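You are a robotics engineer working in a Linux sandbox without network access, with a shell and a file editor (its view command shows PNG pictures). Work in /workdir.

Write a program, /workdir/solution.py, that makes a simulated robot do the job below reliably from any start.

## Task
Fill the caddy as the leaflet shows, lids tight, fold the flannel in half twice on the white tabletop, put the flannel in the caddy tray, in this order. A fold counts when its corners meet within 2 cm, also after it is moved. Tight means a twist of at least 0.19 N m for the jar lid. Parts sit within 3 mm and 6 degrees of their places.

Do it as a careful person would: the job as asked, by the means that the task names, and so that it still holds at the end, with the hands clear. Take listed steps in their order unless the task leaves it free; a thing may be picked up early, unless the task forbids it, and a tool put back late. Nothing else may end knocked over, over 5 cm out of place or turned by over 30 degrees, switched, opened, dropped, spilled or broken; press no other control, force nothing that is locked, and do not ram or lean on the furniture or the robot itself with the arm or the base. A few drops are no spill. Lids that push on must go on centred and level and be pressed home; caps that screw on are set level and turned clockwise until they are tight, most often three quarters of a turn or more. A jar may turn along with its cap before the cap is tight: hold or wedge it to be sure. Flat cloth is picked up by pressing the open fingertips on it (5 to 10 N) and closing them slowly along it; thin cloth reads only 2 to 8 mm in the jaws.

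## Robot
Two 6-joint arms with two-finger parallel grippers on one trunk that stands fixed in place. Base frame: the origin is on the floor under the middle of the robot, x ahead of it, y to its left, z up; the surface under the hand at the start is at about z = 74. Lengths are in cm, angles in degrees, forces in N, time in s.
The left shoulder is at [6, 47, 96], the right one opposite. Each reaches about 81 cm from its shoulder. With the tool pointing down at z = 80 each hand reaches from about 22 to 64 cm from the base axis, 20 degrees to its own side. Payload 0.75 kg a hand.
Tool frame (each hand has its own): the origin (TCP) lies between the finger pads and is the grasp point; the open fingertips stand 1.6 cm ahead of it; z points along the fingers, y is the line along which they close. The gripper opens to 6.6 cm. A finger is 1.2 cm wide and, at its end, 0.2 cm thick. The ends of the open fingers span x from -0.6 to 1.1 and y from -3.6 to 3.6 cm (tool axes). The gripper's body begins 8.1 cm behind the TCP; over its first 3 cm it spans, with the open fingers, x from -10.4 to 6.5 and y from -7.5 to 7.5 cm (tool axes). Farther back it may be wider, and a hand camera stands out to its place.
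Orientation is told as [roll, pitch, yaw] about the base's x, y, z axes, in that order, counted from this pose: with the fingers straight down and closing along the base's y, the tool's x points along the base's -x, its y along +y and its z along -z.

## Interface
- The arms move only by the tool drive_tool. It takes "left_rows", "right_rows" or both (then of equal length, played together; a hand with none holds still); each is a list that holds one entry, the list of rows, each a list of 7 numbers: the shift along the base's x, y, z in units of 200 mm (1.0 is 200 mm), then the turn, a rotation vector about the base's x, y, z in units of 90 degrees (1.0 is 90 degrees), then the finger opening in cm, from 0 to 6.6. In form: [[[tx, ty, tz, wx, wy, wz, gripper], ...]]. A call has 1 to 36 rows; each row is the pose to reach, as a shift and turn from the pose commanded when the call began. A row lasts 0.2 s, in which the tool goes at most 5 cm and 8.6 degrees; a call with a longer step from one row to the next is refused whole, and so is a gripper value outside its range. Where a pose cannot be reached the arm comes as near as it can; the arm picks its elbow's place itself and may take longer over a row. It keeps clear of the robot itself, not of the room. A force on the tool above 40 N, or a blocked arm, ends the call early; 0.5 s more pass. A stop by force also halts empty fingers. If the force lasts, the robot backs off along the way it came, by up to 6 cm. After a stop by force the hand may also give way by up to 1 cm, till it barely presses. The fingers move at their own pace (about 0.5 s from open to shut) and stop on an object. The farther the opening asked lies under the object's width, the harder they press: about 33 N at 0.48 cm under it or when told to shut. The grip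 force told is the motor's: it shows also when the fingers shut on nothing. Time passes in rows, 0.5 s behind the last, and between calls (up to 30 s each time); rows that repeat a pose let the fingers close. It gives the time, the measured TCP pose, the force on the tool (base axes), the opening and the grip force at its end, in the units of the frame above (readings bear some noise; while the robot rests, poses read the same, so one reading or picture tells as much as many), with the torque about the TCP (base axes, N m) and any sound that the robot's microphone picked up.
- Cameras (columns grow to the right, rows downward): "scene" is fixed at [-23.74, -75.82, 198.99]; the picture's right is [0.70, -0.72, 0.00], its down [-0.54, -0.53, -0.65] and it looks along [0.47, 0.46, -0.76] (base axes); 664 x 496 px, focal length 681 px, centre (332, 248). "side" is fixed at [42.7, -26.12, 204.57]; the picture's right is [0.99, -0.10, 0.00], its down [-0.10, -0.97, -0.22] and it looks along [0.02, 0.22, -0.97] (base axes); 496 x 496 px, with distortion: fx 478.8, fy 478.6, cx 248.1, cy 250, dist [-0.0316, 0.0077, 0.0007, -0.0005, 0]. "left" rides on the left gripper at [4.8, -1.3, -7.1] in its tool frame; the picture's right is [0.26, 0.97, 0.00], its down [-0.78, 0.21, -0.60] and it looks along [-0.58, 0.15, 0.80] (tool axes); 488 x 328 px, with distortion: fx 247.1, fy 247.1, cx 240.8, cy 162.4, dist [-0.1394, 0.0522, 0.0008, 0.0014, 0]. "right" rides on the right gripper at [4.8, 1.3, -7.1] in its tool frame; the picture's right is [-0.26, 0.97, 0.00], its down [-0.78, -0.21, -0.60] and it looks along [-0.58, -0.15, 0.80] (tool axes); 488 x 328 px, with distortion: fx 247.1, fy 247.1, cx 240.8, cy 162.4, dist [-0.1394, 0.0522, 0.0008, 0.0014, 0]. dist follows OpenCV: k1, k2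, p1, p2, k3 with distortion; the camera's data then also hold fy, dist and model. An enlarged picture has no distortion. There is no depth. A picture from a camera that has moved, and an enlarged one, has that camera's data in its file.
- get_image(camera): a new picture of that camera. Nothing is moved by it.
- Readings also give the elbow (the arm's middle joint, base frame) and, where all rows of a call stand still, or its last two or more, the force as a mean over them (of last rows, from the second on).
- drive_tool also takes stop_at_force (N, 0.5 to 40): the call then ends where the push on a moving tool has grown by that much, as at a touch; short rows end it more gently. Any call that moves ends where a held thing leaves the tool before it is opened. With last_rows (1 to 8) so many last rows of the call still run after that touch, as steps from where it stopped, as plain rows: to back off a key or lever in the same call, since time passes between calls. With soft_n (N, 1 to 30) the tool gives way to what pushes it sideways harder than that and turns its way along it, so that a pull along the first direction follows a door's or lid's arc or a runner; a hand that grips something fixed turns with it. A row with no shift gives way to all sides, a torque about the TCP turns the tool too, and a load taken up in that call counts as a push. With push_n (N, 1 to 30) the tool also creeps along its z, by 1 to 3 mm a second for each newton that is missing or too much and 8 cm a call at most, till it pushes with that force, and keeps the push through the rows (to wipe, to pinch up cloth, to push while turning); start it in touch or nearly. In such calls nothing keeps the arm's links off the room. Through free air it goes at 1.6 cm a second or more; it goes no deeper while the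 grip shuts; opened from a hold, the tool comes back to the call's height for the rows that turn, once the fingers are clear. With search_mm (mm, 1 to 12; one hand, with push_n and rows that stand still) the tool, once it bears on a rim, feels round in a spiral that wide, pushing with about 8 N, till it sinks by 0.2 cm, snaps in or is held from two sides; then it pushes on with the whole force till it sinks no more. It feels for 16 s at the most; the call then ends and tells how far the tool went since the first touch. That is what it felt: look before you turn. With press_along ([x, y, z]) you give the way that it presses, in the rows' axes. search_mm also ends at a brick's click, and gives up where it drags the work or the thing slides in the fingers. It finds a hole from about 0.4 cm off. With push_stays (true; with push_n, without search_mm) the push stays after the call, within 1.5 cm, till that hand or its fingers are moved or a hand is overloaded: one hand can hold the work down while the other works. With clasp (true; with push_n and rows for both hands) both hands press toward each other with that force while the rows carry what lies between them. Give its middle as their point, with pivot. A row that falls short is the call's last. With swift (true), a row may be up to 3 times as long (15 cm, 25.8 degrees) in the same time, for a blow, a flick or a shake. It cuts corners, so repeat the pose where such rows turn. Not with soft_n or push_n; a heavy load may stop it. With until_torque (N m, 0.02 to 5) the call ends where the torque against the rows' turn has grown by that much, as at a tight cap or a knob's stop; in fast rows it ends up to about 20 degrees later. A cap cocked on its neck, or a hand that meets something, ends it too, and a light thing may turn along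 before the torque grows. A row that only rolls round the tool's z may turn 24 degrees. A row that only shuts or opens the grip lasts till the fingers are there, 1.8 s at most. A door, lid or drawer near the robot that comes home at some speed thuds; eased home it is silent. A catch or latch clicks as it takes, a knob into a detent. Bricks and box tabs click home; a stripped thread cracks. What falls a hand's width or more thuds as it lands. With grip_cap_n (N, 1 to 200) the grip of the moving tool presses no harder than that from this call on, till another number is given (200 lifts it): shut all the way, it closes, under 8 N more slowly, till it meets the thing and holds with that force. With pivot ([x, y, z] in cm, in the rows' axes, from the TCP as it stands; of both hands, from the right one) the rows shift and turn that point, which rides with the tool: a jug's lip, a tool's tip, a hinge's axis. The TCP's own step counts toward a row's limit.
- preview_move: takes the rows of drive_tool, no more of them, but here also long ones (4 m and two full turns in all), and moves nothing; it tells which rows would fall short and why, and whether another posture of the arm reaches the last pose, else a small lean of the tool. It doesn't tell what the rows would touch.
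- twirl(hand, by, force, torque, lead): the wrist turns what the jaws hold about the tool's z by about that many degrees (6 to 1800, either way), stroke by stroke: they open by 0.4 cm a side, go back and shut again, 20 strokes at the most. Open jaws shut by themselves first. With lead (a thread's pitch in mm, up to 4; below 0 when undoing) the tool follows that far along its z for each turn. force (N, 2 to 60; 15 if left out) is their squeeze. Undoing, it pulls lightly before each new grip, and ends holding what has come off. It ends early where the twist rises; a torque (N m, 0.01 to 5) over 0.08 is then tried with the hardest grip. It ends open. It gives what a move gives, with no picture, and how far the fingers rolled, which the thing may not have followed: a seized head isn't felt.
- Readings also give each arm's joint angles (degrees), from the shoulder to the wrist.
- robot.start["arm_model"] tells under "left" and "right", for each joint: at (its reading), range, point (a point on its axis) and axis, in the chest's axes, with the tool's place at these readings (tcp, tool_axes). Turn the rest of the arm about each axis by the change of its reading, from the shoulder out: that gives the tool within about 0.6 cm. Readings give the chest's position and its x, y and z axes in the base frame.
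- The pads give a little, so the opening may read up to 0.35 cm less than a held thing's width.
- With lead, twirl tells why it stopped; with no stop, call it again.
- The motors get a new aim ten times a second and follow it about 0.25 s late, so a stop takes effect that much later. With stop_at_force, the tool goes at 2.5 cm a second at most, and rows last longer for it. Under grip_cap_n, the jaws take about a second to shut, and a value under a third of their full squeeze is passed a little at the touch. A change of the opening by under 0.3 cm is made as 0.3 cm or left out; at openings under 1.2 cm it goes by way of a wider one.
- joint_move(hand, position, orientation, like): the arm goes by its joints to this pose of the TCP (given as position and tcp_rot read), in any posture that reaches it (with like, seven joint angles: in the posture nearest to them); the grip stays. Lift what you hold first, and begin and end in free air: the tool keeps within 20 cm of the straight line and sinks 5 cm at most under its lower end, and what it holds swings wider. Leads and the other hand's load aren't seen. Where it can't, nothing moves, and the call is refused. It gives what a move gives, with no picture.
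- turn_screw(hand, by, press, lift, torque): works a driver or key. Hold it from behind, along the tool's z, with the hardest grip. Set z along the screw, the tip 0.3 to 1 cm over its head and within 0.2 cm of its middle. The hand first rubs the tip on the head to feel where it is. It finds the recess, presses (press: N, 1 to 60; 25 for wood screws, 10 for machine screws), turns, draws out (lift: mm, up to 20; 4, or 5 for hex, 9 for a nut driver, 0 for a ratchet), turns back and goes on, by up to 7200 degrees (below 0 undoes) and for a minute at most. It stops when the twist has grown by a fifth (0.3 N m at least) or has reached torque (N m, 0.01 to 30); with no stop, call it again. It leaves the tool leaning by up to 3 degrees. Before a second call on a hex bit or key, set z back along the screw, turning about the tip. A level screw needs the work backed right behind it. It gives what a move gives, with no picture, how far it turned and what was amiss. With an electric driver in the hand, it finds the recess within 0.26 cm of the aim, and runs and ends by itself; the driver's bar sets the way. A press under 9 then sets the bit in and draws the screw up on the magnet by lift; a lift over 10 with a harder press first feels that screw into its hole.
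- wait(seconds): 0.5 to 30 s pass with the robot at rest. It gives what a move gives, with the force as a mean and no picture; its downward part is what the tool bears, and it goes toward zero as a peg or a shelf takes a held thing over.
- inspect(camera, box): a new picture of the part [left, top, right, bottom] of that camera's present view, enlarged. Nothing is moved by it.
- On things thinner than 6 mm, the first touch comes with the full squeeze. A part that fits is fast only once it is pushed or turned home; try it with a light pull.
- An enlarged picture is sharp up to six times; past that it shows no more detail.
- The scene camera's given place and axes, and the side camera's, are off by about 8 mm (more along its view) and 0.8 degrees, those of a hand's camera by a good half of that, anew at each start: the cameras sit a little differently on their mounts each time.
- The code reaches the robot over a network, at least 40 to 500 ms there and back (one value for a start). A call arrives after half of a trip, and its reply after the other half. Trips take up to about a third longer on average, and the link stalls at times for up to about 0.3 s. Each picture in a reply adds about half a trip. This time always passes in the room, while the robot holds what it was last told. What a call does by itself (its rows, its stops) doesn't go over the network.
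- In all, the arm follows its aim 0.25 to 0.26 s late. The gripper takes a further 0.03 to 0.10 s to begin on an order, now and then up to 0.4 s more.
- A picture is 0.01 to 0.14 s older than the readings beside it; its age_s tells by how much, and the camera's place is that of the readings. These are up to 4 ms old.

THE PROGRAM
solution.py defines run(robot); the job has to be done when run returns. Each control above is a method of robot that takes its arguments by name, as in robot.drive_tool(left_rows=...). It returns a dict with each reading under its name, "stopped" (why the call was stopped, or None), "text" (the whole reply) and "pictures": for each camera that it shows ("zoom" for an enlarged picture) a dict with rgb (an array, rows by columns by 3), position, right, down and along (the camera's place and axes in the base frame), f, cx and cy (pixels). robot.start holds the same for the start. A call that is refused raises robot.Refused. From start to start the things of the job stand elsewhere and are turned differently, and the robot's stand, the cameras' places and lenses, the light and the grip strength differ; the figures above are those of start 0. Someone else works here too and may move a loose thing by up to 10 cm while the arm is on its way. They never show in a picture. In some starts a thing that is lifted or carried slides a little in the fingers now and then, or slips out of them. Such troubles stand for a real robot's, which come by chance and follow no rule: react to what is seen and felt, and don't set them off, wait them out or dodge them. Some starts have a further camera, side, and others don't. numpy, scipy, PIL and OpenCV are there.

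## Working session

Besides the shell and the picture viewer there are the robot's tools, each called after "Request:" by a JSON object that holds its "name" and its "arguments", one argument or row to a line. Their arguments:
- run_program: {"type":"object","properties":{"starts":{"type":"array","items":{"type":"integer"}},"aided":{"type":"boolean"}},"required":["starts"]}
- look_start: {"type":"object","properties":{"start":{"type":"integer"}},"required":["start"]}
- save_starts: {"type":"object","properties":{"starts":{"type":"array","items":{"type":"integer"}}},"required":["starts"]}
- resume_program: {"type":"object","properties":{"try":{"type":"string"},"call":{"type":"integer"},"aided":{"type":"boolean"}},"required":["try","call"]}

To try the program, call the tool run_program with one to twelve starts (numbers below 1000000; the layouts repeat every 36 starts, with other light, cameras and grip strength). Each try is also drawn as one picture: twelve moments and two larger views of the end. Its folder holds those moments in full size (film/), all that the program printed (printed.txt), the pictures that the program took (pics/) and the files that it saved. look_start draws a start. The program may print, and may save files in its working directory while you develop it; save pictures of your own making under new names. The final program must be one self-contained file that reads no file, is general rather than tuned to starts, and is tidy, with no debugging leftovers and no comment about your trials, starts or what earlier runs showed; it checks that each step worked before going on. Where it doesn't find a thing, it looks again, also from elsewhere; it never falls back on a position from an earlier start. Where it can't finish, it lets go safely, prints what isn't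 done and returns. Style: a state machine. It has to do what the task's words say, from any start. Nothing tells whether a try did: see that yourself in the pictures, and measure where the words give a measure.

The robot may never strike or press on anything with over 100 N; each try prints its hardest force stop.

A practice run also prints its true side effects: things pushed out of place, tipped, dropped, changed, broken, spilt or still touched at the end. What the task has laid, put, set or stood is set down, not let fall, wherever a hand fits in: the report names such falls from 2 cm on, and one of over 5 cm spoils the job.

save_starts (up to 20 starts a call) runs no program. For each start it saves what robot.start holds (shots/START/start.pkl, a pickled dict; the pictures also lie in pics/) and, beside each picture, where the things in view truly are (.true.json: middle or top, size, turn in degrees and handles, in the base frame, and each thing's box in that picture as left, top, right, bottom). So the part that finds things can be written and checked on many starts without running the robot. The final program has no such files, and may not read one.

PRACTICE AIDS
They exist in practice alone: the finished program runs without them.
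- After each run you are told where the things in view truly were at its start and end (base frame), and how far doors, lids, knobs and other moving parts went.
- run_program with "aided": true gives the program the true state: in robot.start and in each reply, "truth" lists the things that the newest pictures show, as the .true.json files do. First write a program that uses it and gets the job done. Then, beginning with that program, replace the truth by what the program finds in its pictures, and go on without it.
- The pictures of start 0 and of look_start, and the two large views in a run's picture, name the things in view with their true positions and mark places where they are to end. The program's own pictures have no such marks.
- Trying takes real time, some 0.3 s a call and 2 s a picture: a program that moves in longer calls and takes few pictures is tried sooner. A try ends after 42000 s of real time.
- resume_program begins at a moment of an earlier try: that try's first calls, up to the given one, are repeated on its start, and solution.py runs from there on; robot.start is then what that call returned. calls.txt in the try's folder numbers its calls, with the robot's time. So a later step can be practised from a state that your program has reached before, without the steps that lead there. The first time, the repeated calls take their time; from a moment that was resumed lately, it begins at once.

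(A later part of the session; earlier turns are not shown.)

```bash
cd /workdir && wc -l src/* && cat src/75_folding.py
```

```text
    16 src/00_head.py
    92 src/10_geometry.py
    48 src/15_kinematics.py
   250 src/20_arm.py
   227 src/30_view.py
   114 src/35_caddy.py
   129 src/37_parts.py
   142 src/40_eyes.py
   134 src/50_bench.py
   117 src/55_scout.py
   206 src/60_handling.py
   149 src/62_fitting.py
   100 src/70_outline.py
   287 src/72_touch.py
   237 src/75_folding.py
   138 src/77_stowing.py
   190 src/90_job.py
  2576 total
# ---------------------------------------------------------------- folding the flannel

AHEAD = np.array([1.0, 0.0, 0.0])
ASIDE = np.array([0.0, 1.0, 0.0])
HALF_SHEET = SHEET / 2


def edge_rotation(inward, lean, camera_inside):
    """The fingers close along an edge of the flannel and lean toward its inside."""
    return hand_rotation(heading(-inward if camera_inside else inward), math.radians(lean), heading(inward))


class Folder(Toucher):
    """Makes the first fold by pinching up the middle line, and the second by turning one end over like a page."""

    LINES = np.arange(1.0, 24.0, 1.0)
    STRIP_X = 46.5
    # The left fingertip's way from the strip's corner, along and across the strip; it raises the fold at the last point.
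    UNDER_FOLD = ((9.5, -1.2), (6.3, 1.2), (2.2, 4.6), (2.2, 2.7), (3.7, 3.5))
    # The way of the strip's end while it is turned over. For the left hand, then for the right one: how far the
    # fingertips are from the far end, their height, the hand's lean to its own side, and how far it trails.
    LIFTED = (28.7, 6.5, 60, 50, 28.4, 5.6, 8, 38)
    DRAWN = (21.0, 10.8, 60, 35, 22.0, 10.0, 8, 15)
    RISING = (DRAWN, (17.0, 10.8, 60, 0, 17.0, 10.0, 18, 0), (12.5, 8.9, 59, -25, 12.2, 7.9, 23, 0))
    SINKING = (RISING[-1], (9.0, 7.3, 58, -42, 8.7, 6.3, 26, 0), (3.2, 2.6, 54, -80, 4.2, 2.2, 30, 0),
               (2.2, 0.8, 50, -90, 3.2, 0.8, 30, 0))
    # How far the open corners are to stand out beside the right fingertip, and how far from the strip's open side
    # the left and the right fingertips are when the end is laid down.
    OVERHANG = 2.2
    insets = (12.0, 2.0)

    def sheet_place(self):
        """Where the open flannel is to lie for the first fold."""
        def demands(sheet):
            pinches = {arm: resting_at(edge_rotation(sheet.inward(side), 14, False), sheet.spot(side, 2.5))
                       for arm, side in zip(self.rig.arms, (LEFT, RIGHT))}
            tracks = self.sheet_tracks(sheet, {arm: carry(pose, TIP) for arm, pose in pinches.items()})
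            sweep = sheet.middle - 5 * AHEAD + 16.7 * with_height(circle(24), 0.0)
            return ({arm: [pinches[arm], *tracks[arm][::-4], *tracks[arm][:2]] for arm in tracks},
                    np.vstack([sheet.border, sweep]))

        options = [Outline.placed(x, y, 0, SHEET, SHEET) for y in self.LINES for x in (42.0, 40.4)]
        return self.first_fit(options, demands, "fold the flannel")

    def spread(self, sheet, goal):
        """Draw the open flannel to its place by the near corners, stretching it flat."""
        x, y = 3.0 - sheet.depth / 2, sheet.sides[NEAR] / 2 - 2.5
        self.drag(sheet, goal, {self.rig.left: (x, y, -90, 10), self.rig.right: (x, -y, 90, 10)}, 2.0,
                  float(np.clip((SHEET - sheet.sides[NEAR]) / 2 + 0.3, 0.3, 1.3)))

    def sheet_tracks(self, sheet, held):
        hang, apart = HALF_SHEET - 1.7, length(held[self.rig.left] - held[self.rig.right])
        knots = [(hang + 7, hang + 3.5, 20), (hang + 7, hang + 0.5, 14), (hang + 5.5, hang - 1.5, 10),
                 (hang - 1, hang - 3, 3), (6, 5.5, 0), (1.5, 0.3, 0), (0, 0.3, 0)]
        end = sheet.middle - 12 * AHEAD
        return {arm: lay_track(edge_rotation(-sign * ASIDE, 14, False),
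                               at_height(end + sign * apart / 2 * ASIDE, held[arm][2] + 0.35), -AHEAD, knots,
                               (1, 2, 6, 7, 7, 1))
                for arm, sign in zip(self.rig.arms, (1, -1))}

    def fold_sheet(self, sheet):
        """The first fold: each hand pinches up one end of the middle line. Returns where the strip should lie."""
        left, right = self.rig.arms
        sides = {left: LEFT, right: RIGHT}
        self.come_over({arm: resting_at(edge_rotation(sheet.inward(side), 14, False), sheet.spot(side, 2.5) + 13 * UP)
                        for arm, side in sides.items()}, 4.0)
        spots = {arm: self.look_down(arm, sheet, (side, NEAR, FAR)).spot(side, 2.5) for arm, side in sides.items()}
        outward = {arm: unit(spots[arm] - spots[self.rig.other(arm)]) for arm in spots}
        rotations = {arm: edge_rotation(-outward[arm], 14, False) for arm in spots}
        hold, held = self.land({arm: (rotations[arm], spots[arm] + 0.1 * UP) for arm in spots}, 4.0, 7.0,
                               {arm: 0.3 * outward[arm] for arm in spots})
        self.shut(hold)
        dbg('PINCH1', left.width, right.width)  #dbg
        self.check_layers(2, left, right)
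        self.rig.move_all({arm: resting_at(rotations[arm], held[arm] + (HALF_SHEET + 1.8) * UP) for arm in held}, 1.5)
        self.check_layers(2, left, right)
        tracks = self.sheet_tracks(sheet, held)
        self.rig.move_all({arm: track[0] for arm, track in tracks.items()}, 1.5)
        self.lay({arm: track[1:] for arm, track in tracks.items()}, -AHEAD)
        return Outline.placed(sheet.middle[0] - 6.3, sheet.middle[1], 0, HALF_SHEET, SHEET)

    @staticmethod
    def entry(strip):
        """The right hand's heading, and its fingertip's way in under the raised end and along to the open corners."""
        corner, along, across = strip.corners[1], strip.inward(RIGHT), strip.inward(NEAR)
        return unit(along - 0.1 * across), np.array([corner + a * along + c * across
                                                      for a, c in ((-0.6, 7.2), (2, 6.8), (3, 8), (3, 10.7))])

    def page_poses(self, strip, knot):
        """Both hands with the strip's near end in their fingers, at a knot of its way to the far end."""
        left, right = self.rig.arms
        corner, back = at_height(strip.corners[3], TABLE_Z), strip.inward(LEFT)
        across = np.cross(UP, back)
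        return {left: fingertips_at(edge_rotation(across, knot[2], True) @ rot_z(math.radians(knot[3])),
                                    corner + knot[0] * back + knot[1] * UP - self.insets[0] * across),
                right: fingertips_at(turn(across * math.radians(knot[7])) @ edge_rotation(-across, knot[6], False),
                                     corner + knot[4] * back + knot[5] * UP - self.insets[1] * across)}

    def page_demands(self, strip):
        turning = [self.page_poses(strip, knot) for knot in (*self.RISING, *self.SINKING)]
        turning.append({arm: shifted(pose, -4.5 * strip.inward(LEFT)) for arm, pose in turning[-1].items()})
        return {arm: [both[arm] for both in turning] for arm in self.rig.arms}

    def drawn_back(self, strip):
        """The places to which the strip may be drawn back, so that both hands reach its far end."""
        return [Outline(strip.corners + (strip.spot(LEFT, 0.0)[0] - x) * strip.inward(LEFT))
                for x in (51, 49.5, 48, 46.5, 45)]

    def strip_place(self):
        """Where the strip is to lie, lengthwise and with its fold on the left, for the second fold."""
        def demands(strip):
            way, points = self.entry(strip)
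            poses = self.page_demands(self.drawn_back(strip)[-2])
            poses[self.rig.right] += [self.spatula(way, point, Arm.OPEN, 54) for point in points[::3]]
            poses[self.rig.right].append(resting_at(*self.pinning_place(strip)))
            return poses, strip.border

        options = [Outline.placed(self.STRIP_X, y, -90, HALF_SHEET, SHEET) for y in self.LINES - 1]
        return self.first_fit(options, demands, "fold the flannel again")

    def turn_strip(self, strip, goal):
        self.drag(strip, goal, {self.rig.left: (0, 8, 0, 28), self.rig.right: (0, -11, 90, 18)}, 1.5, 0.35)

    @staticmethod
    def pinning_place(strip):
        """How and where the right hand holds the strip down while the left one gets under its fold."""
        along, across = strip.inward(RIGHT), strip.inward(NEAR)
        return (hand_rotation(heading(-across), math.radians(30)),
                strip.corners[1] + 4.5 * along + 9.5 * across + 0.2 * UP)

    def corner_seen(self, origin, axes, expected):
        """Where the right camera sees a corner on the origin's level, along two axes that point out of the corner."""
        view = self.eyes.look("right")
        cloth = cv2.morphologyEx(np.uint8(view.material("purple") > 0.5), cv2.MORPH_OPEN, np.ones((3, 3), np.uint8))
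        places = (view.on_level(np.argwhere(cloth)[:, ::-1], origin[2]) - origin) @ np.transpose(axes)
        places = places[length(places - expected) < 4.5]
        if not len(places):
            raise Trouble("the flannel's open corners are not in sight")
        dbg('CORNER', places[(places @ (1.0, 0.35)).argmax()])  #dbg
        return places[(places @ (1.0, 0.35)).argmax()]

    def steps_to_corner(self, along, across):
        """The steps that take the right fingertip, under the strip's end, up to the open corners."""
        left, right = self.rig.arms
        for _ in range(4):
            tip = min((carry(right.pose, TIP + (0, side * right.width / 2, 0)) for side in (-1, 1)), key=lambda p: p[2])
            overhang = self.corner_seen(at_height(tip, TABLE_Z + 2.3), (-along, across), (2.8, self.OVERHANG))[1]
            if overhang < self.OVERHANG + 0.4:
                break
            yield min(0.8 * (overhang - self.OVERHANG), 1.2) * across
        inset = 0.8 * np.clip(overhang, 0.0, self.OVERHANG + 0.4) + 0.25
        self.insets = (inset + length(left.tip - tip), inset)

    def take_end(self, strip):
        """Take both layers of the strip's near end by their faces; returns the strip as last seen.

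        The left hand gets under the first fold and raises it, so that the right one can get under the open corners.
        Its fingertip slides partly toward the robot, for straight ahead it would dig into the table.
        """
        rig, (left, right) = self.rig, self.rig.arms
        along, across = strip.inward(RIGHT), strip.inward(NEAR)
        self.come_over({left: spatula_at(across, strip.corners[1] + 4 * along + 14 * UP, 5.0, 24),
                        right: shifted(resting_at(*self.pinning_place(strip)), 14 * UP + 6.5 * across)}, 5.0)
        strip = self.look_down(left, strip, (RIGHT, NEAR, FAR))
        spy_fold(self, 'begin')  #dbg
        along, across = strip.inward(RIGHT), strip.inward(NEAR)
        points = strip.corners[1] + np.array(self.UNDER_FOLD) @ [along, across]
        rig.move(left, spatula_at(across, points[0] + 8 * UP, 5.0, 52))
        hold, _ = self.land({right: self.pinning_place(strip)}, 4.0, 3.0)
        self.slip_under(left, across, points[:-1], 5.0, 58, 1.5)
        self.flatten_grip(left, across, 2)
        self.rise(hold, 5.0)
        spy_fold(self, 'grip', left)  #dbg
        self.check_layers(2, left)
        way, entry = self.entry(strip)
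        rig.move(right, spatula_at(way, entry[0] + 6 * across + 11 * UP, 5.0, 35))
        rig.move(left, spatula_at(across, at_height(points[-1], TABLE_Z + 5.5), 0.0, 52), pace=1.0)
        spy_fold(self, 'ramp', left)  #dbg
        self.slip_under(right, way, entry, Arm.OPEN, 54, onward=self.steps_to_corner(along, across))
        spy_fold(self, 'clamp', right)  #dbg
        dbg('INSETS', *self.insets)  #dbg
        self.check_layers(2, left, right)
        return strip

    def turn_page(self, strip, knots, counts):
        left, right = self.rig.arms
        poses = [self.page_poses(strip, knot) for knot in between(knots, counts)[1:]]
        self.rig.follow({arm: [arm.joints_for(both[arm]) for both in poses] for arm in (left, right)}, touching=True)
        self.check_layers(2, left, right)

    def match_corners(self, strip):
        """Shift the turned end until its open corners, once tipped over, will fall on those below."""
        axes = np.array([-strip.inward(LEFT), np.cross(UP, strip.inward(LEFT))])
        wanted = np.array([4.25, self.insets[1]])
        for _ in range(3):
            miss = self.corner_seen(self.rig.right.tip - UP, axes, wanted) - wanted
            if length(miss) < 0.25:
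                break
            strip = Outline(strip.corners + np.clip(miss, -0.9, 0.9) @ axes)
            self.rig.move_all(self.page_poses(strip, self.SINKING[-1]), 0.5, touching=True)

    def fold_strip(self, strip):
        """The second fold. Returns where the packet should lie."""
        rig, right = self.rig, self.rig.right
        strip = self.take_end(strip)
        rig.move_all(self.page_poses(strip, self.LIFTED), 1.0, touching=True)
        strip = self.first_fit(self.drawn_back(strip), lambda option: (self.page_demands(option), []),
                               "turn the flannel's end over", ((42, -1.0), (30, -1.0), (12, -3.0)))
        rig.move_all(self.page_poses(strip, self.DRAWN), 1.0, touching=True)
        spy_fold(self, 'back')  #dbg
        self.turn_page(strip, self.RISING, (6, 5))
        strip = self.look_down(right, strip, (LEFT,), 9.0)
        spy_fold(self, 'seen', strip)  #dbg
        rig.move_all(self.page_poses(strip, self.SINKING[0]), 0.8, touching=True)
        self.turn_page(strip, self.SINKING, (4, 8, 4))
        self.match_corners(strip)
        spy_fold(self, 'laid', self.page_poses(strip, self.SINKING[-1]))  #dbg
        self.let_page_go(-strip.inward(LEFT))
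        spy_fold(self, 'end')  #dbg
        return Outline.placed(*strip.spot(LEFT, HALF_SHEET / 2)[:2], math.degrees(heading(-strip.inward(LEFT))),
                              HALF_SHEET, HALF_SHEET)

    def let_page_go(self, along):
        """The left hand draws its finger out sideways; the right one opens, tips its corners over and pats them."""
        rig, (left, right) = self.rig, self.rig.arms
        aside, begin = np.cross(UP, along), left.pose
        upper, widths = begin[:3, 1] * np.sign(begin[2, 1]), [1.0, 1.5] + [2.0] * 7
        rig.play({left: left.commands([left.joints_for(shifted(begin, width / 2 * upper + 0.7 * max(k - 2, 0) * aside))
                                       for k, width in enumerate(widths)])}, {left: widths})
        spy_fold(self, 'L')  #dbg
        begin, widths = right.pose, [1, 2, 3, 4, 5, 6]
        poses = [shifted(begin, 0.25 * min(k, 5) * UP + 0.5 * (k + 1) * along) for k in range(9)]
        poses += [shifted(begin, height * UP + 4.7 * along - 0.3 * aside) for height in (0.9, 0.5, 0.1, 0.1, 0.7, 1.5)]
        rig.play({right: right.commands([right.joints_for(pose) for pose in poses])}, {right: widths})
        spy_fold(self, 'R')  #dbg
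        rig.move_all({arm: shifted(arm.pose, 7 * UP + sign * 2 * aside - along)
                      for arm, sign in ((left, 1), (right, -1))}, 1.5)
```

```bash
cd /workdir && cat src/72_touch.py src/77_stowing.py
```

```text
# ---------------------------------------------------------------- fingertips on cloth

def fingertips_at(rotation, point):
    return frame(rotation, point - rotation @ TIP)


def resting_at(rotation, point):
    """The hand's pose with the lower edge of its fingertips on the point's level."""
    return fingertips_at(rotation, point + 0.6 * abs(rotation[2, 0]) * UP)


def spatula_at(way, point, width, lean):
    """The hand lies low, pointing along a way, with its lower fingertip at the point."""
    rotation = hand_rotation(heading(way) + math.pi / 2, math.radians(lean), heading(way))
    return fingertips_at(rotation, point + (width / 2 + 0.15) * rotation[:, 1] * np.sign(rotation[2, 1]))


def between(knots, counts):
    """Even steps from each knot to the next, so many each time; the last knot is the last step."""
    return np.vstack([np.linspace(a, b, count, endpoint=False) for a, b, count in zip(knots, knots[1:], counts)]
                     + [knots[-1]])


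def lay_track(rotation, end, way, knots, counts):
    """Poses that lay hanging cloth along a way, so many from each knot (distance before the end, height, lean) on."""
    return [fingertips_at(turn(np.cross(-way, UP) * math.radians(lean)) @ rotation, end - before * way + height * UP)
            for before, height, lean in between(knots, counts)]


def jaws_on(layers):
    """The least and the most that the jaws read on so many layers lying flat."""
    return 0.03 + 0.055 * layers, 0.28 + 0.05 * layers


class Toucher:
    """Finds the flannel, and lands on it, drags, pinches and lays it."""

    MARGINS = ((36, 1.5), (30, 0.8), (20, 0.3))

    def __init__(self, rig, eyes, bench, scout):
        self.rig, self.eyes, self.bench, self.scout = rig, eyes, bench, scout

    def border_from_above(self, places, level):
        points = [np.zeros((0, 3))]
        for x, y in places:
            arms = self.rig.arms if y > -6 else self.rig.arms[::-1]
            view = self.scout.overlook(arms[0], x, y, 30.0) or self.scout.overlook(arms[1], x, y, 30.0)
            if view:
                points.append(cloth_border(view, level))
        return np.vstack(points)

    def find(self, expected, level=TABLE_Z + 0.2):
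        """The flannel's outline; it is looked for where it is expected, then all over the table."""
        guess, seen = expected, 0.0
        for attempt in range(4):
            (x, y), reach = guess.middle[:2], np.ptp(guess.corners[:, 0]) / 2
            places = [(x - 1, y)] if reach < 10 and not attempt else [(x - 0.7 * reach, y), (x + 0.55 * reach, y)]
            points = self.border_from_above(places, level)
            if len(points) < 60 or attempt == 2:
                points = self.border_from_above([(30, 12), (43, 12), (55, 12), (40, 38), (42, -22)], level)
            if len(points) >= 60:
                corners, seen = fit_sides(box_around(points, expected.forward), points)
                guess = Outline(corners)
                spy_outline(self, guess, seen, points)  #dbg
                if seen.min() > 0.3 and seen.mean() > 0.68 and guess.sides.min() > 0.4 * SHEET:
                    return guess
        raise Trouble("the flannel's outline is not in sight")

    def look_down(self, arm, outline, sides, depth=SHEET):
        """The outline, corrected by what the hand's camera shows of these sides, within that depth of the first."""
        points = cloth_border(self.eyes.look(arm.side), outline.corners[0, 2])
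        points = points[(points - outline.spot(sides[0], 0.0)) @ outline.inward(sides[0]) < depth]
        corners, seen = fit_sides(outline.corners, points, (3.5, 2.0, 0.8, 0.4))
        dbg('DOWN', arm.side, seen, length(corners - outline.corners))  #dbg
        if seen[list(sides)].min() < 0.06:
            raise Trouble("the flannel is not where it was")
        return Outline(corners)

    def fits(self, poses, cloth, elbow, gap):
        """Whether the hands reach their poses ({arm: poses}), and they and the cloth's points keep clear of things."""
        obstacles, to_caddy = self.bench.obstacles(), inverse(self.eyes.caddy)
        return (all((np.abs(carry(to_caddy, point)[:2]) - CADDY_HALF).max() > gap / 2 for point in cloth)
                and all(arm.reaches(pose, elbow, 125.0) for arm in poses for pose in poses[arm])
                and all(hand_gap(carry(inverse(pose), obstacles), 6.0) > gap
                        and self.bench.room_gap(pose) > -4 * (pose[0, 3] > 45) for arm in poses for pose in poses[arm]))

    def first_fit(self, options, demands, purpose, margins=MARGINS):
        """The first option with room for the hands and the cloth; demands(option) gives their poses and points."""
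        for elbow, gap in margins:
            for option in options:
                if self.fits(*demands(option), elbow, gap):
                    return option
        raise Trouble(f"there is no room to {purpose}")

    def come_over(self, goals, grip=None):
        """Bring the hands to poses above the flannel, passing over the caddy's things."""
        rig = self.rig
        if len(goals) == 1:
            self.scout.park(rig.other(*goals))
        low = {arm: shifted(arm.pose, (Scout.TRAVEL_Z - arm.place[2]) * UP) for arm in goals
               if arm.place[2] < Scout.TRAVEL_Z - 1}
        if low:
            rig.move_all(low)
        rig.move_all({arm: shifted(pose, max(Scout.TRAVEL_Z - pose[2, 3], 0) * UP) for arm, pose in goals.items()},
                     4.0, grip)

    def land(self, places, width, force, pulls=None):
        """Set the open fingertips down at their places ({arm: (rotation, point)}) and bear on them.

        Returns the commands that keep up the force, and the points touched.
        """
        rig = self.rig
        poses = {arm: resting_at(*place) for arm, place in places.items()}
        rig.move_all({arm: shifted(pose, 2.5 * UP) for arm, pose in poses.items()}, grip=width)
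        rig.move_all({arm: shifted(pose, 0.9 * UP) for arm, pose in poses.items()}, 1.0)
        for height in (0.8, 0.7, 0.6):
            if max(length((arm.place - pose[:3, 3])[:2]) for arm, pose in poses.items()) > 0.07:
                rig.follow({arm: arm.line(shifted(pose, height * UP), 1.0, least=3) for arm, pose in poses.items()})
        paths = {arm: arm.line(pose, 0.3, least=3) for arm, pose in poses.items()}
        down = {arm: arm.commands(path) for arm, path in paths.items()}
        self.play({arm: rows + [arm.pressing(rows[-1], f) for f in (2, 4, 5)] for arm, rows in down.items()})
        touched, commands = {}, {}
        for arm, (rotation, point) in places.items():
            point = at_height(point, arm.lowest)
            touched[arm] = point + (pulls[arm] if pulls else 0)
            here, there = (arm.joints_for(resting_at(rotation, p)) for p in (point, touched[arm]))
            middle, half = arm.slack(here)
            base = here + middle + half * np.sign(paths[arm][-1] - paths[arm][0])
            commands[arm] = [arm.pressing(base + (there - here) * part, f)
                             for part, f in ((0.5, 5), (1, 5), (1, (5 + force) / 2), (1, force))]
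        self.play(commands)
        return {arm: rows[-1] for arm, rows in commands.items()}, touched

    def play(self, commands, grips=None):
        stop = self.rig.play(commands, grips)
        if stop:
            raise Trouble(stop)

    def shut(self, hold, rows=2):
        """Close the fingers slowly, each step taking that many rows, while the arms keep their commands."""
        for _ in range(4):
            widths = {arm: np.append(np.repeat(np.arange(min(arm.grip, arm.width + 0.1) - 0.33, 0.2, -0.33), rows),
                                     [0.0] * 3) for arm in hold}
            count = max(len(some) for some in widths.values())
            if not self.rig.play({arm: [hold[arm]] * count for arm in hold}, widths):
                return

    def rise(self, hold, height):
        """Ease the force off and lift the hands straight up."""
        paths = {arm: arm.commands(arm.line(shifted(arm.pose, (height + 0.1) * UP), max(0.4, height / 4), least=3))
                 for arm in hold}
        self.play({arm: list(np.linspace(hold[arm], path[0], 4)[1:-1]) + path for arm, path in paths.items()})

    def spatula(self, way, point, width, lean):
        """The low-lying hand's pose, steeper than that lean where the robot's own platform is close behind it."""
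        while lean > 30 and self.bench.room_gap(spatula_at(way, at_height(point - 0.4 * way, TABLE_Z), width, lean)) < -8:
            lean -= 1
        return spatula_at(way, point, width, lean)

    def slip_under(self, arm, way, points, width, lean, force=0.0, onward=()):
        """Slide the lower fingertip along the table through the points, and close on the cloth that lies on it.

        Before it closes it slides on by each of the onward steps; they may be made up one by one.
        """
        rig = self.rig

        def pose(point, z, opening=width, leaning=lean):
            return self.spatula(way, at_height(point, z), opening, leaning)

        def slide(knots):
            steps = between(knots, np.ceil(length(np.diff(knots, axis=0)) / 0.42).astype(int))
            rows = arm.commands([arm.joints_for(pose(step, level)) for step in steps])
            forces = np.interp((steps - points[0]) @ way, (2.0, 3.5), (force, -1.0))
            stop = rig.play({arm: [arm.pressing(*row) for row in zip(rows, forces)] + rows[-1:]})
            dbg('SLID', arm.side, arm.force, pose(knots[-1], level)[:3, 3] - arm.place)  #dbg
            if stop or length(pose(knots[-1], level)[:3, 3] - arm.place) > 2.0:
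                raise Trouble("the fingertip does not slide on the table")
            return knots[-1]

        rig.move(arm, pose(points[0], TABLE_Z + 8, leaning=lean - 6), pose(points[0], TABLE_Z + 1.2), grip=width)
        rig.follow({arm: arm.line(pose(points[0], TABLE_Z + 0.6), 1.0, least=3)})
        rig.press(arm, pose(points[0], TABLE_Z - 0.15), 4.0, 0.3)
        level = arm.lowest
        end = slide(points)
        for step in onward:
            end = slide([end, end + step])
        spy_slide(self, arm)  #dbg
        parts = np.linspace(1, 0, 9)[1:]
        commands = arm.commands([arm.joints_for(pose(end, level + 0.45 - 0.3 * part, part * width,
                                                     49 + (lean - 49) * part)) for part in parts])
        if rig.play({arm: commands + commands[-1:] * 2}, {arm: parts * width}):
            self.shut({arm: commands[-1]})
        dbg('SCOOP', arm.side, level - TABLE_Z, arm.width)  #dbg

    def flatten_grip(self, arm, way, layers):
        """Where the fold stands curled up between the jaws, open them a little to let it unroll, and close again."""
        for _ in range(3):
            if arm.width > jaws_on(layers)[1] - 0.02:
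                self.rig.move(arm, shifted(arm.pose, 0.7 * UP), pace=1.0, touching=True)
                self.rig.set_grip(arm, 1.6, 4)
                self.rig.move(arm, shifted(arm.pose, -0.4 * way), pace=1.0, touching=True)
                self.shut({arm: arm.q + arm.lag}, 1)
                dbg('AGAIN', arm.side, arm.width)  #dbg

    @staticmethod
    def check_layers(layers, *arms):
        least, most = jaws_on(layers)
        if not all(least < arm.width < most for arm in arms):
            raise Trouble("the fingers do not hold the flannel as meant")

    def drag(self, outline, goal, hands, width, stretch=0.0):
        """Slide the flannel to a goal; hands: {arm: (x, y, yaw, lean)} in the flannel's own axes."""
        begin, end = table_values(outline.pose), table_values(goal.pose)
        end[2] = begin[2] + math.degrees(wrap(math.radians(end[2] - begin[2])))

        def track(arm, option, count, level=outline.corners[0, 2]):
            (x, y, yaw, lean), (twist, more, share) = hands[arm], option
            rotation = hand_rotation(math.radians(yaw + twist), math.radians(lean + more))
            return [table_pose(*(begin + (end - begin) * part))
                    @ resting_at(rotation, np.array([x, share * y + np.sign(y) * stretch * part, level - TABLE_Z]))
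                    for part in np.linspace(0, 1, count)]

        def effort(option):
            return abs(option[0]) / 30 + option[1] / 10 + 6 * (1 - option[2])

        options = list(itertools.product((0, -25, 25, -50, 50, -90, 90), (0, 10, 20, 30), (1.0, 0.65)))
        tracks = [{option: track(arm, option, 5) for option in options} for arm in hands]
        usable = [[option for option in options if self.fits({arm: some[option]}, [], *self.MARGINS[-1])]
                  for arm, some in zip(hands, tracks)]
        choices = ([some[option] for some, option in zip(tracks, choice)] + [choice] for choice in
                   sorted(itertools.product(*usable), key=lambda choice: sum(map(effort, choice))))
        choices = [choice for choice in itertools.islice(choices, 400) if len(hands) == 1 or all(
            hand_gap(carry(inverse(one) @ other, HAND_SKIN), width) > 1.0 for one, other in zip(*choice[:2]))]
        chosen = dict(zip(hands, self.first_fit(choices, lambda choice: (dict(zip(hands, choice)), []),
                                                "drag the flannel")[-1]))
        dbg('DRAG', begin, end, list(chosen.values()))  #dbg
        first = {arm: track(arm, option, 1)[0] for arm, option in chosen.items()}
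        self.come_over(first, width)
        _, touched = self.land({arm: (pose[:3, :3], at_height(carry(pose, TIP), outline.corners[0, 2]))
                                for arm, pose in first.items()}, width, 5.0)
        count = 8 + int(length(end[:2] - begin[:2]) / 1.5 + abs(end[2] - begin[2]) / 7)
        commands = {arm: [arm.pressing(command, 4.5) for command in
                          arm.commands([arm.joints_for(pose) for pose in track(arm, option, count, touched[arm][2])])]
                    for arm, option in chosen.items()}
        self.play(commands)
        self.rise({arm: rows[-1] for arm, rows in commands.items()}, 4.0)

    def strip_off(self, arm, middle):
        """Draw the part in a hand off the flannel, which the other hand holds back in case it clings."""
        other, way = self.rig.other(arm), unit(at_height(arm.place, TABLE_Z) - middle)
        outward = other.bearing(middle)
        places = [(hand_rotation(outward + twist, math.radians(15), outward), middle - back * toward(outward))
                  for back in (0, 3, 6, 9) for twist in np.radians([0, -30, 30])]
        places = [place for place in places
                  if hand_gap(carry(inverse(resting_at(*place)) @ arm.pose, HAND_SKIN), Arm.OPEN) > 4.0]
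        place = self.first_fit(places, lambda place: ({other: [resting_at(*place)]}, []), "hold the flannel back")
        self.scout.travel(other, shifted(resting_at(*place), 5 * UP))
        hold, _ = self.land({other: place}, 4.0, 16.0)
        self.rig.move(arm, shifted(arm.pose, 0.6 * UP), shifted(arm.pose, 1.5 * UP + 4 * way), pace=0.6, touching=True)
        spy_strip(self, arm)  #dbg
        self.rise(hold, 5.0)
        self.scout.park(other)

    def lay(self, tracks, way):
        """Lay what hangs from the hands along their tracks, open the fingers and lift them off."""
        rig = self.rig
        rig.follow({arm: arm.line(track[0], 1.5) + [arm.joints_for(pose) for pose in track]
                    for arm, track in tracks.items()})
        widths = [1, 2, 3, 4, 5, 6, 6]
        rig.play({arm: arm.commands([arm.joints_for(shifted(track[-1], width * (0.1 * UP + 0.35 * way)))
                                     for width in widths]) for arm, track in tracks.items()},
                 dict.fromkeys(tracks, widths))
        rig.move_all({arm: shifted(arm.pose, 7 * UP + 1.5 * way) for arm in tracks}, 1.5)

    def put_down(self):
        """Lower cloth that is still in the fingers onto what lies below, let go and draw the fingers out."""
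        holding = [arm for arm in self.rig.arms if arm.grip < 0.5]
        if holding:
            over_caddy = min((np.abs(carry(inverse(self.eyes.caddy), arm.tip)[:2]) - CADDY_HALF).max()
                             for arm in holding) < 8
            drop = max(min(arm.tip[2] for arm in holding) - TABLE_Z - (4.0 if over_caddy else 1.0), 0)
            self.rig.play({arm: arm.commands(arm.line(shifted(arm.pose, -drop * UP), 1.2)) for arm in holding},
                          stop_at_force=15)
            self.rig.play({arm: [arm.q + arm.lag] * 3 for arm in holding}, dict.fromkeys(holding, [0.7, 1.4, 2.0]))
        low = [arm for arm in self.rig.arms if arm.tip[2] < TABLE_Z + 5]
        if low:
            self.rig.move_all({arm: shifted(arm.pose, 2.2 * UP - 4 * arm.pose[:3, 2]) for arm in low}, 1.0)
# ---------------------------------------------------------------- putting the flannel into the tray

class Stower(Folder):
    """Takes the packet by its second fold, and carries it hanging into the tray."""

    DEPTH = 5.2
    SAWING = ((-1.0, -4.0), (0.4, -3.5), (3.2, 3.5), (DEPTH, 0.0))

    def scoop_way(self, packet):
        """The hand's heading and its fingertip's way; that runs to and fro, or the fold would cling and roll up."""
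        return packet.inward(NEAR), np.array([packet.spot(NEAR, depth) + aside * packet.inward(LEFT)
                                              for depth, aside in self.SAWING])

    @staticmethod
    def holding_place(packet):
        """How and where the left hand holds the packet down while the right one gets under it."""
        way, across = packet.inward(NEAR), packet.inward(LEFT)
        return (hand_rotation(heading(across), math.radians(30), heading(across - 0.6 * way)),
                packet.spot(LEFT, 2.4) + 3.0 * way + 0.4 * UP)

    def packet_place(self, packet):
        """Where the packet is to lie for the right hand to get under it; it is left where it is if that will do."""
        def demands(option):
            way, points = self.scoop_way(option)
            return ({self.rig.left: [resting_at(*self.holding_place(option))],
                     self.rig.right: [spatula_at(way, point, Arm.OPEN, 54) for point in points]}, option.border)

        options = [Outline.placed(x, y, yaw, HALF_SHEET, HALF_SHEET)
                   for y in self.LINES + 2 for x, yaw in ((47, 5), (49, 15), (48, 25))]
        return self.first_fit([packet] + options, demands, "take up the flannel")

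    def slide_packet(self, packet, goal):
        self.drag(packet, goal, {self.rig.left: (-1, 0, -45, 12)}, Arm.OPEN)

    def clamp_fold(self, packet):
        """Get the right hand's finger under the fold, and close until all four layers are held."""
        rig, (left, right) = self.rig, self.rig.arms
        way, across = packet.inward(NEAR), packet.inward(LEFT)
        self.come_over({left: shifted(resting_at(*self.holding_place(packet)), 14 * UP + way - 4 * across),
                        right: spatula_at(way, packet.spot(NEAR, 1.0) + 14 * UP, 5.0, 24)}, 5.0)
        packet = self.look_down(right, packet, (NEAR, LEFT))
        way, points = self.scoop_way(packet)
        rig.move(right, spatula_at(way, points[0] + 8 * UP, Arm.OPEN, 48), grip=Arm.OPEN)
        hold, _ = self.land({left: self.holding_place(packet)}, 4.0, 3.0)
        self.slip_under(right, way, points, Arm.OPEN, 54, 1.5)
        self.rise(hold, 5.0)
        self.scout.park(left)
        spy_stow(self, 'scoop', packet)  #dbg
        self.flatten_grip(right, way, 4)
        self.check_layers(4, right)
        return packet

    def take_up(self, packet):
        """Take the packet by its fold and lift it till it hangs; returns how far it hangs below the fingertips."""
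        arm, packet = self.rig.right, self.clamp_fold(packet)
        way, hang = packet.inward(NEAR), packet.depth - self.DEPTH + 0.6
        tip, rotation = arm.tip, hand_rotation(heading(way) + math.pi / 2, math.radians(10), heading(way))
        options = [fingertips_at(rotation, at_height(tip, TABLE_Z + hang + 7) - 7 * way - aside * ASIDE)
                   for aside in range(3, 24, 3)]
        high = self.first_fit(options, lambda pose: ({arm: [pose]}, []), "lift the flannel")
        self.rig.move(arm, shifted(arm.pose, 3 * UP - 1.5 * way), high, pace=1.5)
        spy_stow(self, 'hang', hang)  #dbg
        self.check_layers(4, arm)
        return hang

    def tray_track(self, hang):
        """The way along which the packet is drawn into the tray, and the hand's poses.

        They begin off to the packet's open side, so that its loose edges trail and do not fold under.
        """
        arm, caddy = self.rig.right, self.eyes.caddy
        tray = carry(caddy, [*TRAY_MIDDLE, CADDY_FLOOR + 0.2])

        def track(option):
            way, quarter, lean, outward = option
            rotation = (turn(np.cross(toward(arm.bearing(tray)), UP) * math.radians(outward))
                        @ hand_rotation(heading(way) + quarter * math.pi / 2))
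            knots = [(hang + 5, hang + 2.5, lean or 5 * quarter), (hang + 3, hang, lean or 5 * quarter),
                     (hang - 2, hang - 3.5, lean or 10), (3, 4, 10), (1, 0.8, 10), (0, 0.8, 10)]
            poses = lay_track(rotation, tray + (hang - 8.5) * way - 0.4 * rotation[:, 0], way, knots, (3, 6, 6, 4, 1))
            return [shifted(pose, 0.5 * max(9 - k, 0) * at_height(rotation[:, 0], 0)) for k, pose in enumerate(poses)]

        def effort(option):
            roll = abs(arm.joints_for(track(option)[-1])[5] - arm.q[5])
            return option[2] / 10 + option[3] / 6 + roll / 3 + 2 * abs(option[0] @ caddy[:3, 1]) + 2.5 * option[1]

        options = itertools.product((caddy[:3, 0], -caddy[:3, 0], -caddy[:3, 1]), (1, -1), (0, 10, 22), (0, 8, 16, 24))
        option = self.first_fit(sorted(options, key=effort), lambda option: (
            {arm: track(option)[::-3] + [track(option)[0], shifted(track(option)[-1], 2.1 * option[0] + 0.6 * UP)]}, []),
            "lay the flannel into the tray", self.MARGINS[1:])
        dbg('TRAY', option[0] @ caddy[:3, :2], option[1:])  #dbg
        return option[0], track(option)

    def uncurl(self, arm, pose):
        """Tip the hand and back; the hanging packet, which curls toward its underside, springs flat."""
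        for angle in np.radians([-30, -22, -14]):
            tipped = fingertips_at(pose[:3, :3] @ rot_x(angle), carry(pose, TIP))
            if self.fits({arm: [tipped]}, [], *self.MARGINS[1]):
                self.rig.move(arm, tipped, pose, pace=1.5)
                dbg('UNCURL', math.degrees(angle))  #dbg
                return

    def look_past_cloth(self):
        view = self.eyes.look("right")
        view.clear[cv2.dilate((view.material("purple") > 0.5).astype(np.uint8), np.ones((9, 9), np.uint8)) > 0] = 0
        return view

    def stow(self, packet):
        """Carry the packet into the tray, wherever the caddy now stands. Returns where it should lie."""
        arm = self.rig.right
        self.scout.find_caddy(self.look_past_cloth, 60)
        hang = self.take_up(packet)
        lifted = arm.pose
        try:
            self.scout.hover(arm, *(self.eyes.caddy[:2, 3] - (0, 7)), 32.0)
            if not self.scout.caddy_unmoved(self.look_past_cloth()):
                self.scout.find_caddy(self.look_past_cloth, 35, 7.0)
            way, track = self.tray_track(hang)
        except Trouble:
            self.scout.travel(arm, lifted, Scout.TRAVEL_Z + hang, pace=2.5)
            raise
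        self.scout.travel(arm, shifted(track[0], 3 * UP), Scout.TRAVEL_Z + hang, pace=2.5)
        self.uncurl(arm, shifted(track[0], 3 * UP))
        self.check_layers(4, arm)
        self.lay({arm: track}, way)
        spy_stow(self, 'tray', way)  #dbg
        x, y, _ = carry(self.eyes.caddy, [*TRAY_MIDDLE, 0.0])
        return Outline.placed(x, y, math.degrees(heading(-way)), HALF_SHEET, HALF_SHEET)

    def tuck_in(self, packet):
        """Slide a packet that lies partly on the tray's rim to the tray's middle. Returns where it should lie."""
        caddy = self.eyes.caddy
        yaw = heading(packet.forward)
        yaw -= wrap(4 * (yaw - heading(caddy[:3, 0]))) / 4
        goal = Outline.placed(*carry(caddy, [*TRAY_MIDDLE, 0.0])[:2], math.degrees(yaw), HALF_SHEET, HALF_SHEET)
        lead = 3.0 * unit(carry(inverse(packet.pose), goal.middle))
        self.drag(packet, goal, {self.rig.right: (*lead[:2], math.degrees(heading(lead)) % 180 - 90, 0)}, Arm.OPEN)
        return goal
```

```bash
cd /workdir && cat src/90_job.py; cat dev/exp92.py; cat dev/rs.py; cat dev/c2.sh
```

```text
# ---------------------------------------------------------------- the job

class Job:
    """The state machine: each state does one step, checks it and returns the next state."""

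    TRIES = 6
    DRAGS = 4

    def __init__(self, robot):
        self.robot = robot
        self.rig = Rig(robot)
        self.eyes = Eyes(self.rig)
        self.bench = Bench(self.eyes)
        self.scout = Scout(self.rig, self.eyes, self.bench)
        self.fitter = Fitter(self.rig, self.eyes, self.bench, self.scout)
        self.folder = Stower(self.rig, self.eyes, self.bench, self.scout)
        self.flannel = Outline.placed(47.0, 7.0, 0.0, SHEET, SHEET)
        self.folds = 0
        self.drags = 0
        self.calibrated = False
        self.to_do = list(PARTS)
        self.lifted = set()
        self.troubles = 0

    def run(self):
        state = self.choose
        while state:
            try:
                state = state()
            except (Trouble, self.robot.Refused) as trouble:
                print(f"{state.__name__}: {trouble}")
                report_trouble(self, state, trouble)  #dbg
                self.troubles += 1
                state = self.recover if self.troubles < self.TRIES else self.give_up

    def choose(self):
        if not self.calibrated:
            return self.calibrate
        if not self.to_do:
            return self.view_flannel
        part = self.to_do[0]
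        if part in self.bench.seated:
            return self.secure
        if part not in self.bench.loose:
            return self.survey
        in_reach = self.fitter.plan(self.rig.right, part, self.bench.loose[part]).score > 0.7
        return self.seat if in_reach else self.hand_over

    def calibrate(self):
        self.scout.calibrate()
        self.calibrated, self.troubles = True, 0
        return self.choose

    def survey(self):
        self.scout.survey([part for part in self.to_do if part not in self.bench.loose])
        return self.choose

    def pick(self, arm, part, plan):
        flannel = None if part in self.lifted else self.bench.cloth_under(part)
        self.fitter.grip(arm, part, plan)
        if flannel is not None:
            self.folder.strip_off(arm, flannel)
        self.fitter.lift(arm, part)
        self.lifted.add(part)

    def hand_over(self):
        """The left hand stands the next part where the right one can take it."""
        arm, part = self.rig.left, self.to_do[0]
        self.scout.locate(arm, part)
        spot, plan = self.fitter.staging(part)
        self.pick(arm, part, plan)
        self.fitter.set_down(arm, part, spot, plan)
        return self.seat

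    def seat(self):
        arm, part = self.rig.right, self.to_do[0]
        self.scout.locate(arm, part)
        plan = self.fitter.plan(arm, part, self.bench.loose[part])
        if plan.score < -0.3:
            raise Trouble(f"the right hand cannot take the {part.name} to its seat")
        self.pick(arm, part, plan)
        self.fitter.insert(arm, part, plan)
        return self.secure

    def secure(self):
        """Tighten the part if it is a lid or cap, and see that it sits right."""
        part = self.to_do[0]
        if part is LID:
            self.fitter.tighten_lid()
        elif part is CAP:
            self.fitter.press_cap()
        else:
            self.scout.travel(self.rig.right, shifted(self.fitter.on_top, 2.5 * UP), self.fitter.on_top[2, 3] + 2.0)
        if not self.fitter.is_seated(part):
            raise Trouble(f"the {part.name} does not sit right")
        tell(self.robot, self.eyes, NAME[part])  #dbg
        self.to_do.pop(0)
        self.troubles = 0
        return self.choose

    def view_flannel(self):
        """See how the flannel lies; that tells what is to be done with it next."""
        expected = self.flannel
        stowed = self.in_tray(expected.middle)
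        if stowed:
            self.scout.find_caddy(self.folder.look_past_cloth, 45)
        self.flannel = self.folder.find(expected, TABLE_Z + 0.1 + 0.15 * expected.folds + CADDY_FLOOR * stowed)
        if self.flannel.folds < expected.folds:
            raise Trouble("the flannel does not lie as it was laid")
        if not self.flannel.even:
            raise Trouble("the flannel's corners do not meet")
        if self.flannel.folds > self.folds:
            self.troubles = self.drags = 0
        self.folds = self.flannel.folds
        if self.folds == 2 and self.in_tray(self.flannel.middle):
            return self.finish if self.in_tray(self.flannel.corners) else self.tuck_in
        return (self.fold_once, self.fold_twice, self.stow)[self.folds]

    def in_tray(self, points):
        return bool(np.abs(carry(inverse(self.eyes.caddy), points)[..., :2] - TRAY_MIDDLE).max() < TRAY_HALF + 0.3)

    def in_place(self, goal, drag):
        """Whether the flannel lies at the goal; if not, it is dragged there and has to be viewed again."""
        if goal is self.flannel or self.drags and self.flannel.lies_as(goal, 1.5 * self.drags, 4.0 * self.drags):
            return True
        if self.drags == self.DRAGS:
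            raise Trouble("the flannel does not follow the fingers")
        self.drags += 1
        drag(self.flannel, goal)
        self.flannel = goal
        return False

    def fold_once(self):
        if self.in_place(self.folder.sheet_place(), self.folder.spread):
            self.flannel = self.folder.fold_sheet(self.flannel)
        return self.view_flannel

    def fold_twice(self):
        if self.in_place(self.folder.strip_place(), self.folder.turn_strip):
            self.flannel = self.folder.fold_strip(self.flannel)
        return self.view_flannel

    def stow(self):
        if self.in_place(self.folder.packet_place(self.flannel), self.folder.slide_packet):
            self.flannel = self.folder.stow(self.flannel)
        return self.view_flannel

    def tuck_in(self):
        self.drags += 1
        if self.drags > self.DRAGS:
            raise Trouble("the flannel does not follow the fingers")
        self.flannel = self.folder.tuck_in(self.flannel)
        return self.view_flannel

    def recover(self):
        """Empty the hands and lift them; what was being handled has to be looked for anew."""
        self.empty_hands()
        self.lift_hands()
        if self.to_do:
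            self.bench.loose.pop(self.to_do[0], None)
        return self.choose

    def empty_hands(self):
        if self.to_do:
            self.fitter.put_back()
        else:
            self.folder.put_down()

    def lift_hands(self):
        for arm in self.rig.arms:
            if arm.place[2] < Scout.TRAVEL_Z:
                self.rig.set_grip(arm, min(arm.width + 1.0, Arm.OPEN))
                self.rig.move(arm, shifted(arm.pose, (Scout.TRAVEL_Z - arm.place[2]) * UP), pace=1.5)

    def give_up(self):
        for step in (self.empty_hands, self.lift_hands):
            try:
                step()
            except (Trouble, self.robot.Refused) as trouble:
                print(f"while letting go: {trouble}")
        steps = ["fold the flannel once", "fold it again", "put it in the tray"][self.folds:]
        print("not done: " + ", ".join([f"seat the {part.name}" for part in self.to_do] + steps))

    def finish(self):
        self.lift_hands()
        print("done")


def run(robot):
    Job(robot).run()
def main(raw):
    robot,job=resumed_cloth(raw); V=eval(open('/workdir/cache/var').read()); v=V[counter()%len(V)]; dbg('VAR',v); F=job.folder
    for k,x in v.items(): setattr(F,k,x)
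    if job.folds==2:
        lay=F.lay
        def watched(tracks,way):
            (arm,track),=tracks.items(); c=robot.truth['caddy']; M=carry(table_pose(*c['centre'][:2],c['yaw']),[*TRAY_MIDDLE,0]); a=0
            for b in (1,4,7,10,13,17,21):
                F.rig.follow({arm:(arm.line(track[0],1.5) if not a else [])+[arm.joints_for(p) for p in track[a:b]]}); a=b
                jpg('lay%02d'%b,F.eyes.look('scene',M+4*UP,15)); C=np.array(robot.truth['flannel']['own_corners'])[F._u]-M
                dbg('LAY',b,-C@way,C@np.cross(UP,way),C[:,2])
            lay({arm:track[-1:]},way)
        if v.get('watch',1): F.lay=watched
    job.TRIES=3; job.run()
def resumed_cloth(raw):
    """finds the run and call that this resume starts from, and restores the job from its log"""
    import glob,re
    want=np.array(raw.start['right_position']+raw.start['left_position']); best=(9,)
    for run in open('/workdir/cache/sources').read().split():
        for d in glob.glob('/workdir/runs/%s'%run):
            f=open(d+'/log.pkl','rb'); last=None
            try:
                while True:
                    k,name,_,e=_pk.load(f); last=e if 'right_position' in e else last
                    best=min(best,(length(np.array(last['right_position']+last['left_position'])-want)+abs(last['t']-raw.start['t'])/300,-k,d.split('/')[-1]))
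            except EOFError: pass
    _,n,run=best; n=-n; robot,job=resumed_job(raw,run); job.to_do=[]; job.bench.seated=list(PARTS); job.eyes.look('scene'); c=robot.truth['caddy']
    if length(job.eyes.caddy[:2,3]-c['centre'][:2])>1.5: job.eyes.caddy=table_pose(*c['centre'][:2],c['yaw'])
    for l in open('/workdir/runs/%s/debug.txt'%run):
        if l.startswith('SEEN'):
            w=l.replace('[',' ').replace(']',' ').split()
            if int(w[1])<=n+1: job.folds=int(w[2]); job.flannel=Outline.placed(*map(float,w[3:6]),SHEET/(1+(job.folds>0)),SHEET/(1+(job.folds>1))); job.drags=int(job.folds==1 and abs(float(w[5]))>45)
    dbg('FROM',run,n,best[0]); return robot,job
#!/bin/bash
# compact cloth results of a run
cd /workdir; for d in runs/$1*; do echo -n "${d#runs/*start}: "; tr '\n' ' ' < $d/debug.txt | grep -oE "gaps \[[^]]*\]|grip [0-9.]+ Q|clamp [0-9.]+ Q-tip( [-0-9.]+){3}|seen err( [-0-9.]+){2}|Q-tip( [-0-9.]+){3} Emoved( [-0-9.]+){2}|end SPREAD [0-9.]+ Q-E( [-0-9.]+){3}|scoop [0-9.]+|AGAIN|true( [0-9]+\.[0-9]){4}|TRAY [^|]*|tray SPREAD [0-9.]+|TROUBLE [0-9]+" | awk '/gaps/{g=$0;next} {if(g)printf "%s|",g; g=""; printf "%s|",$0}' | sed 's/SPREAD //g; s/  */ /g'; echo; done
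```

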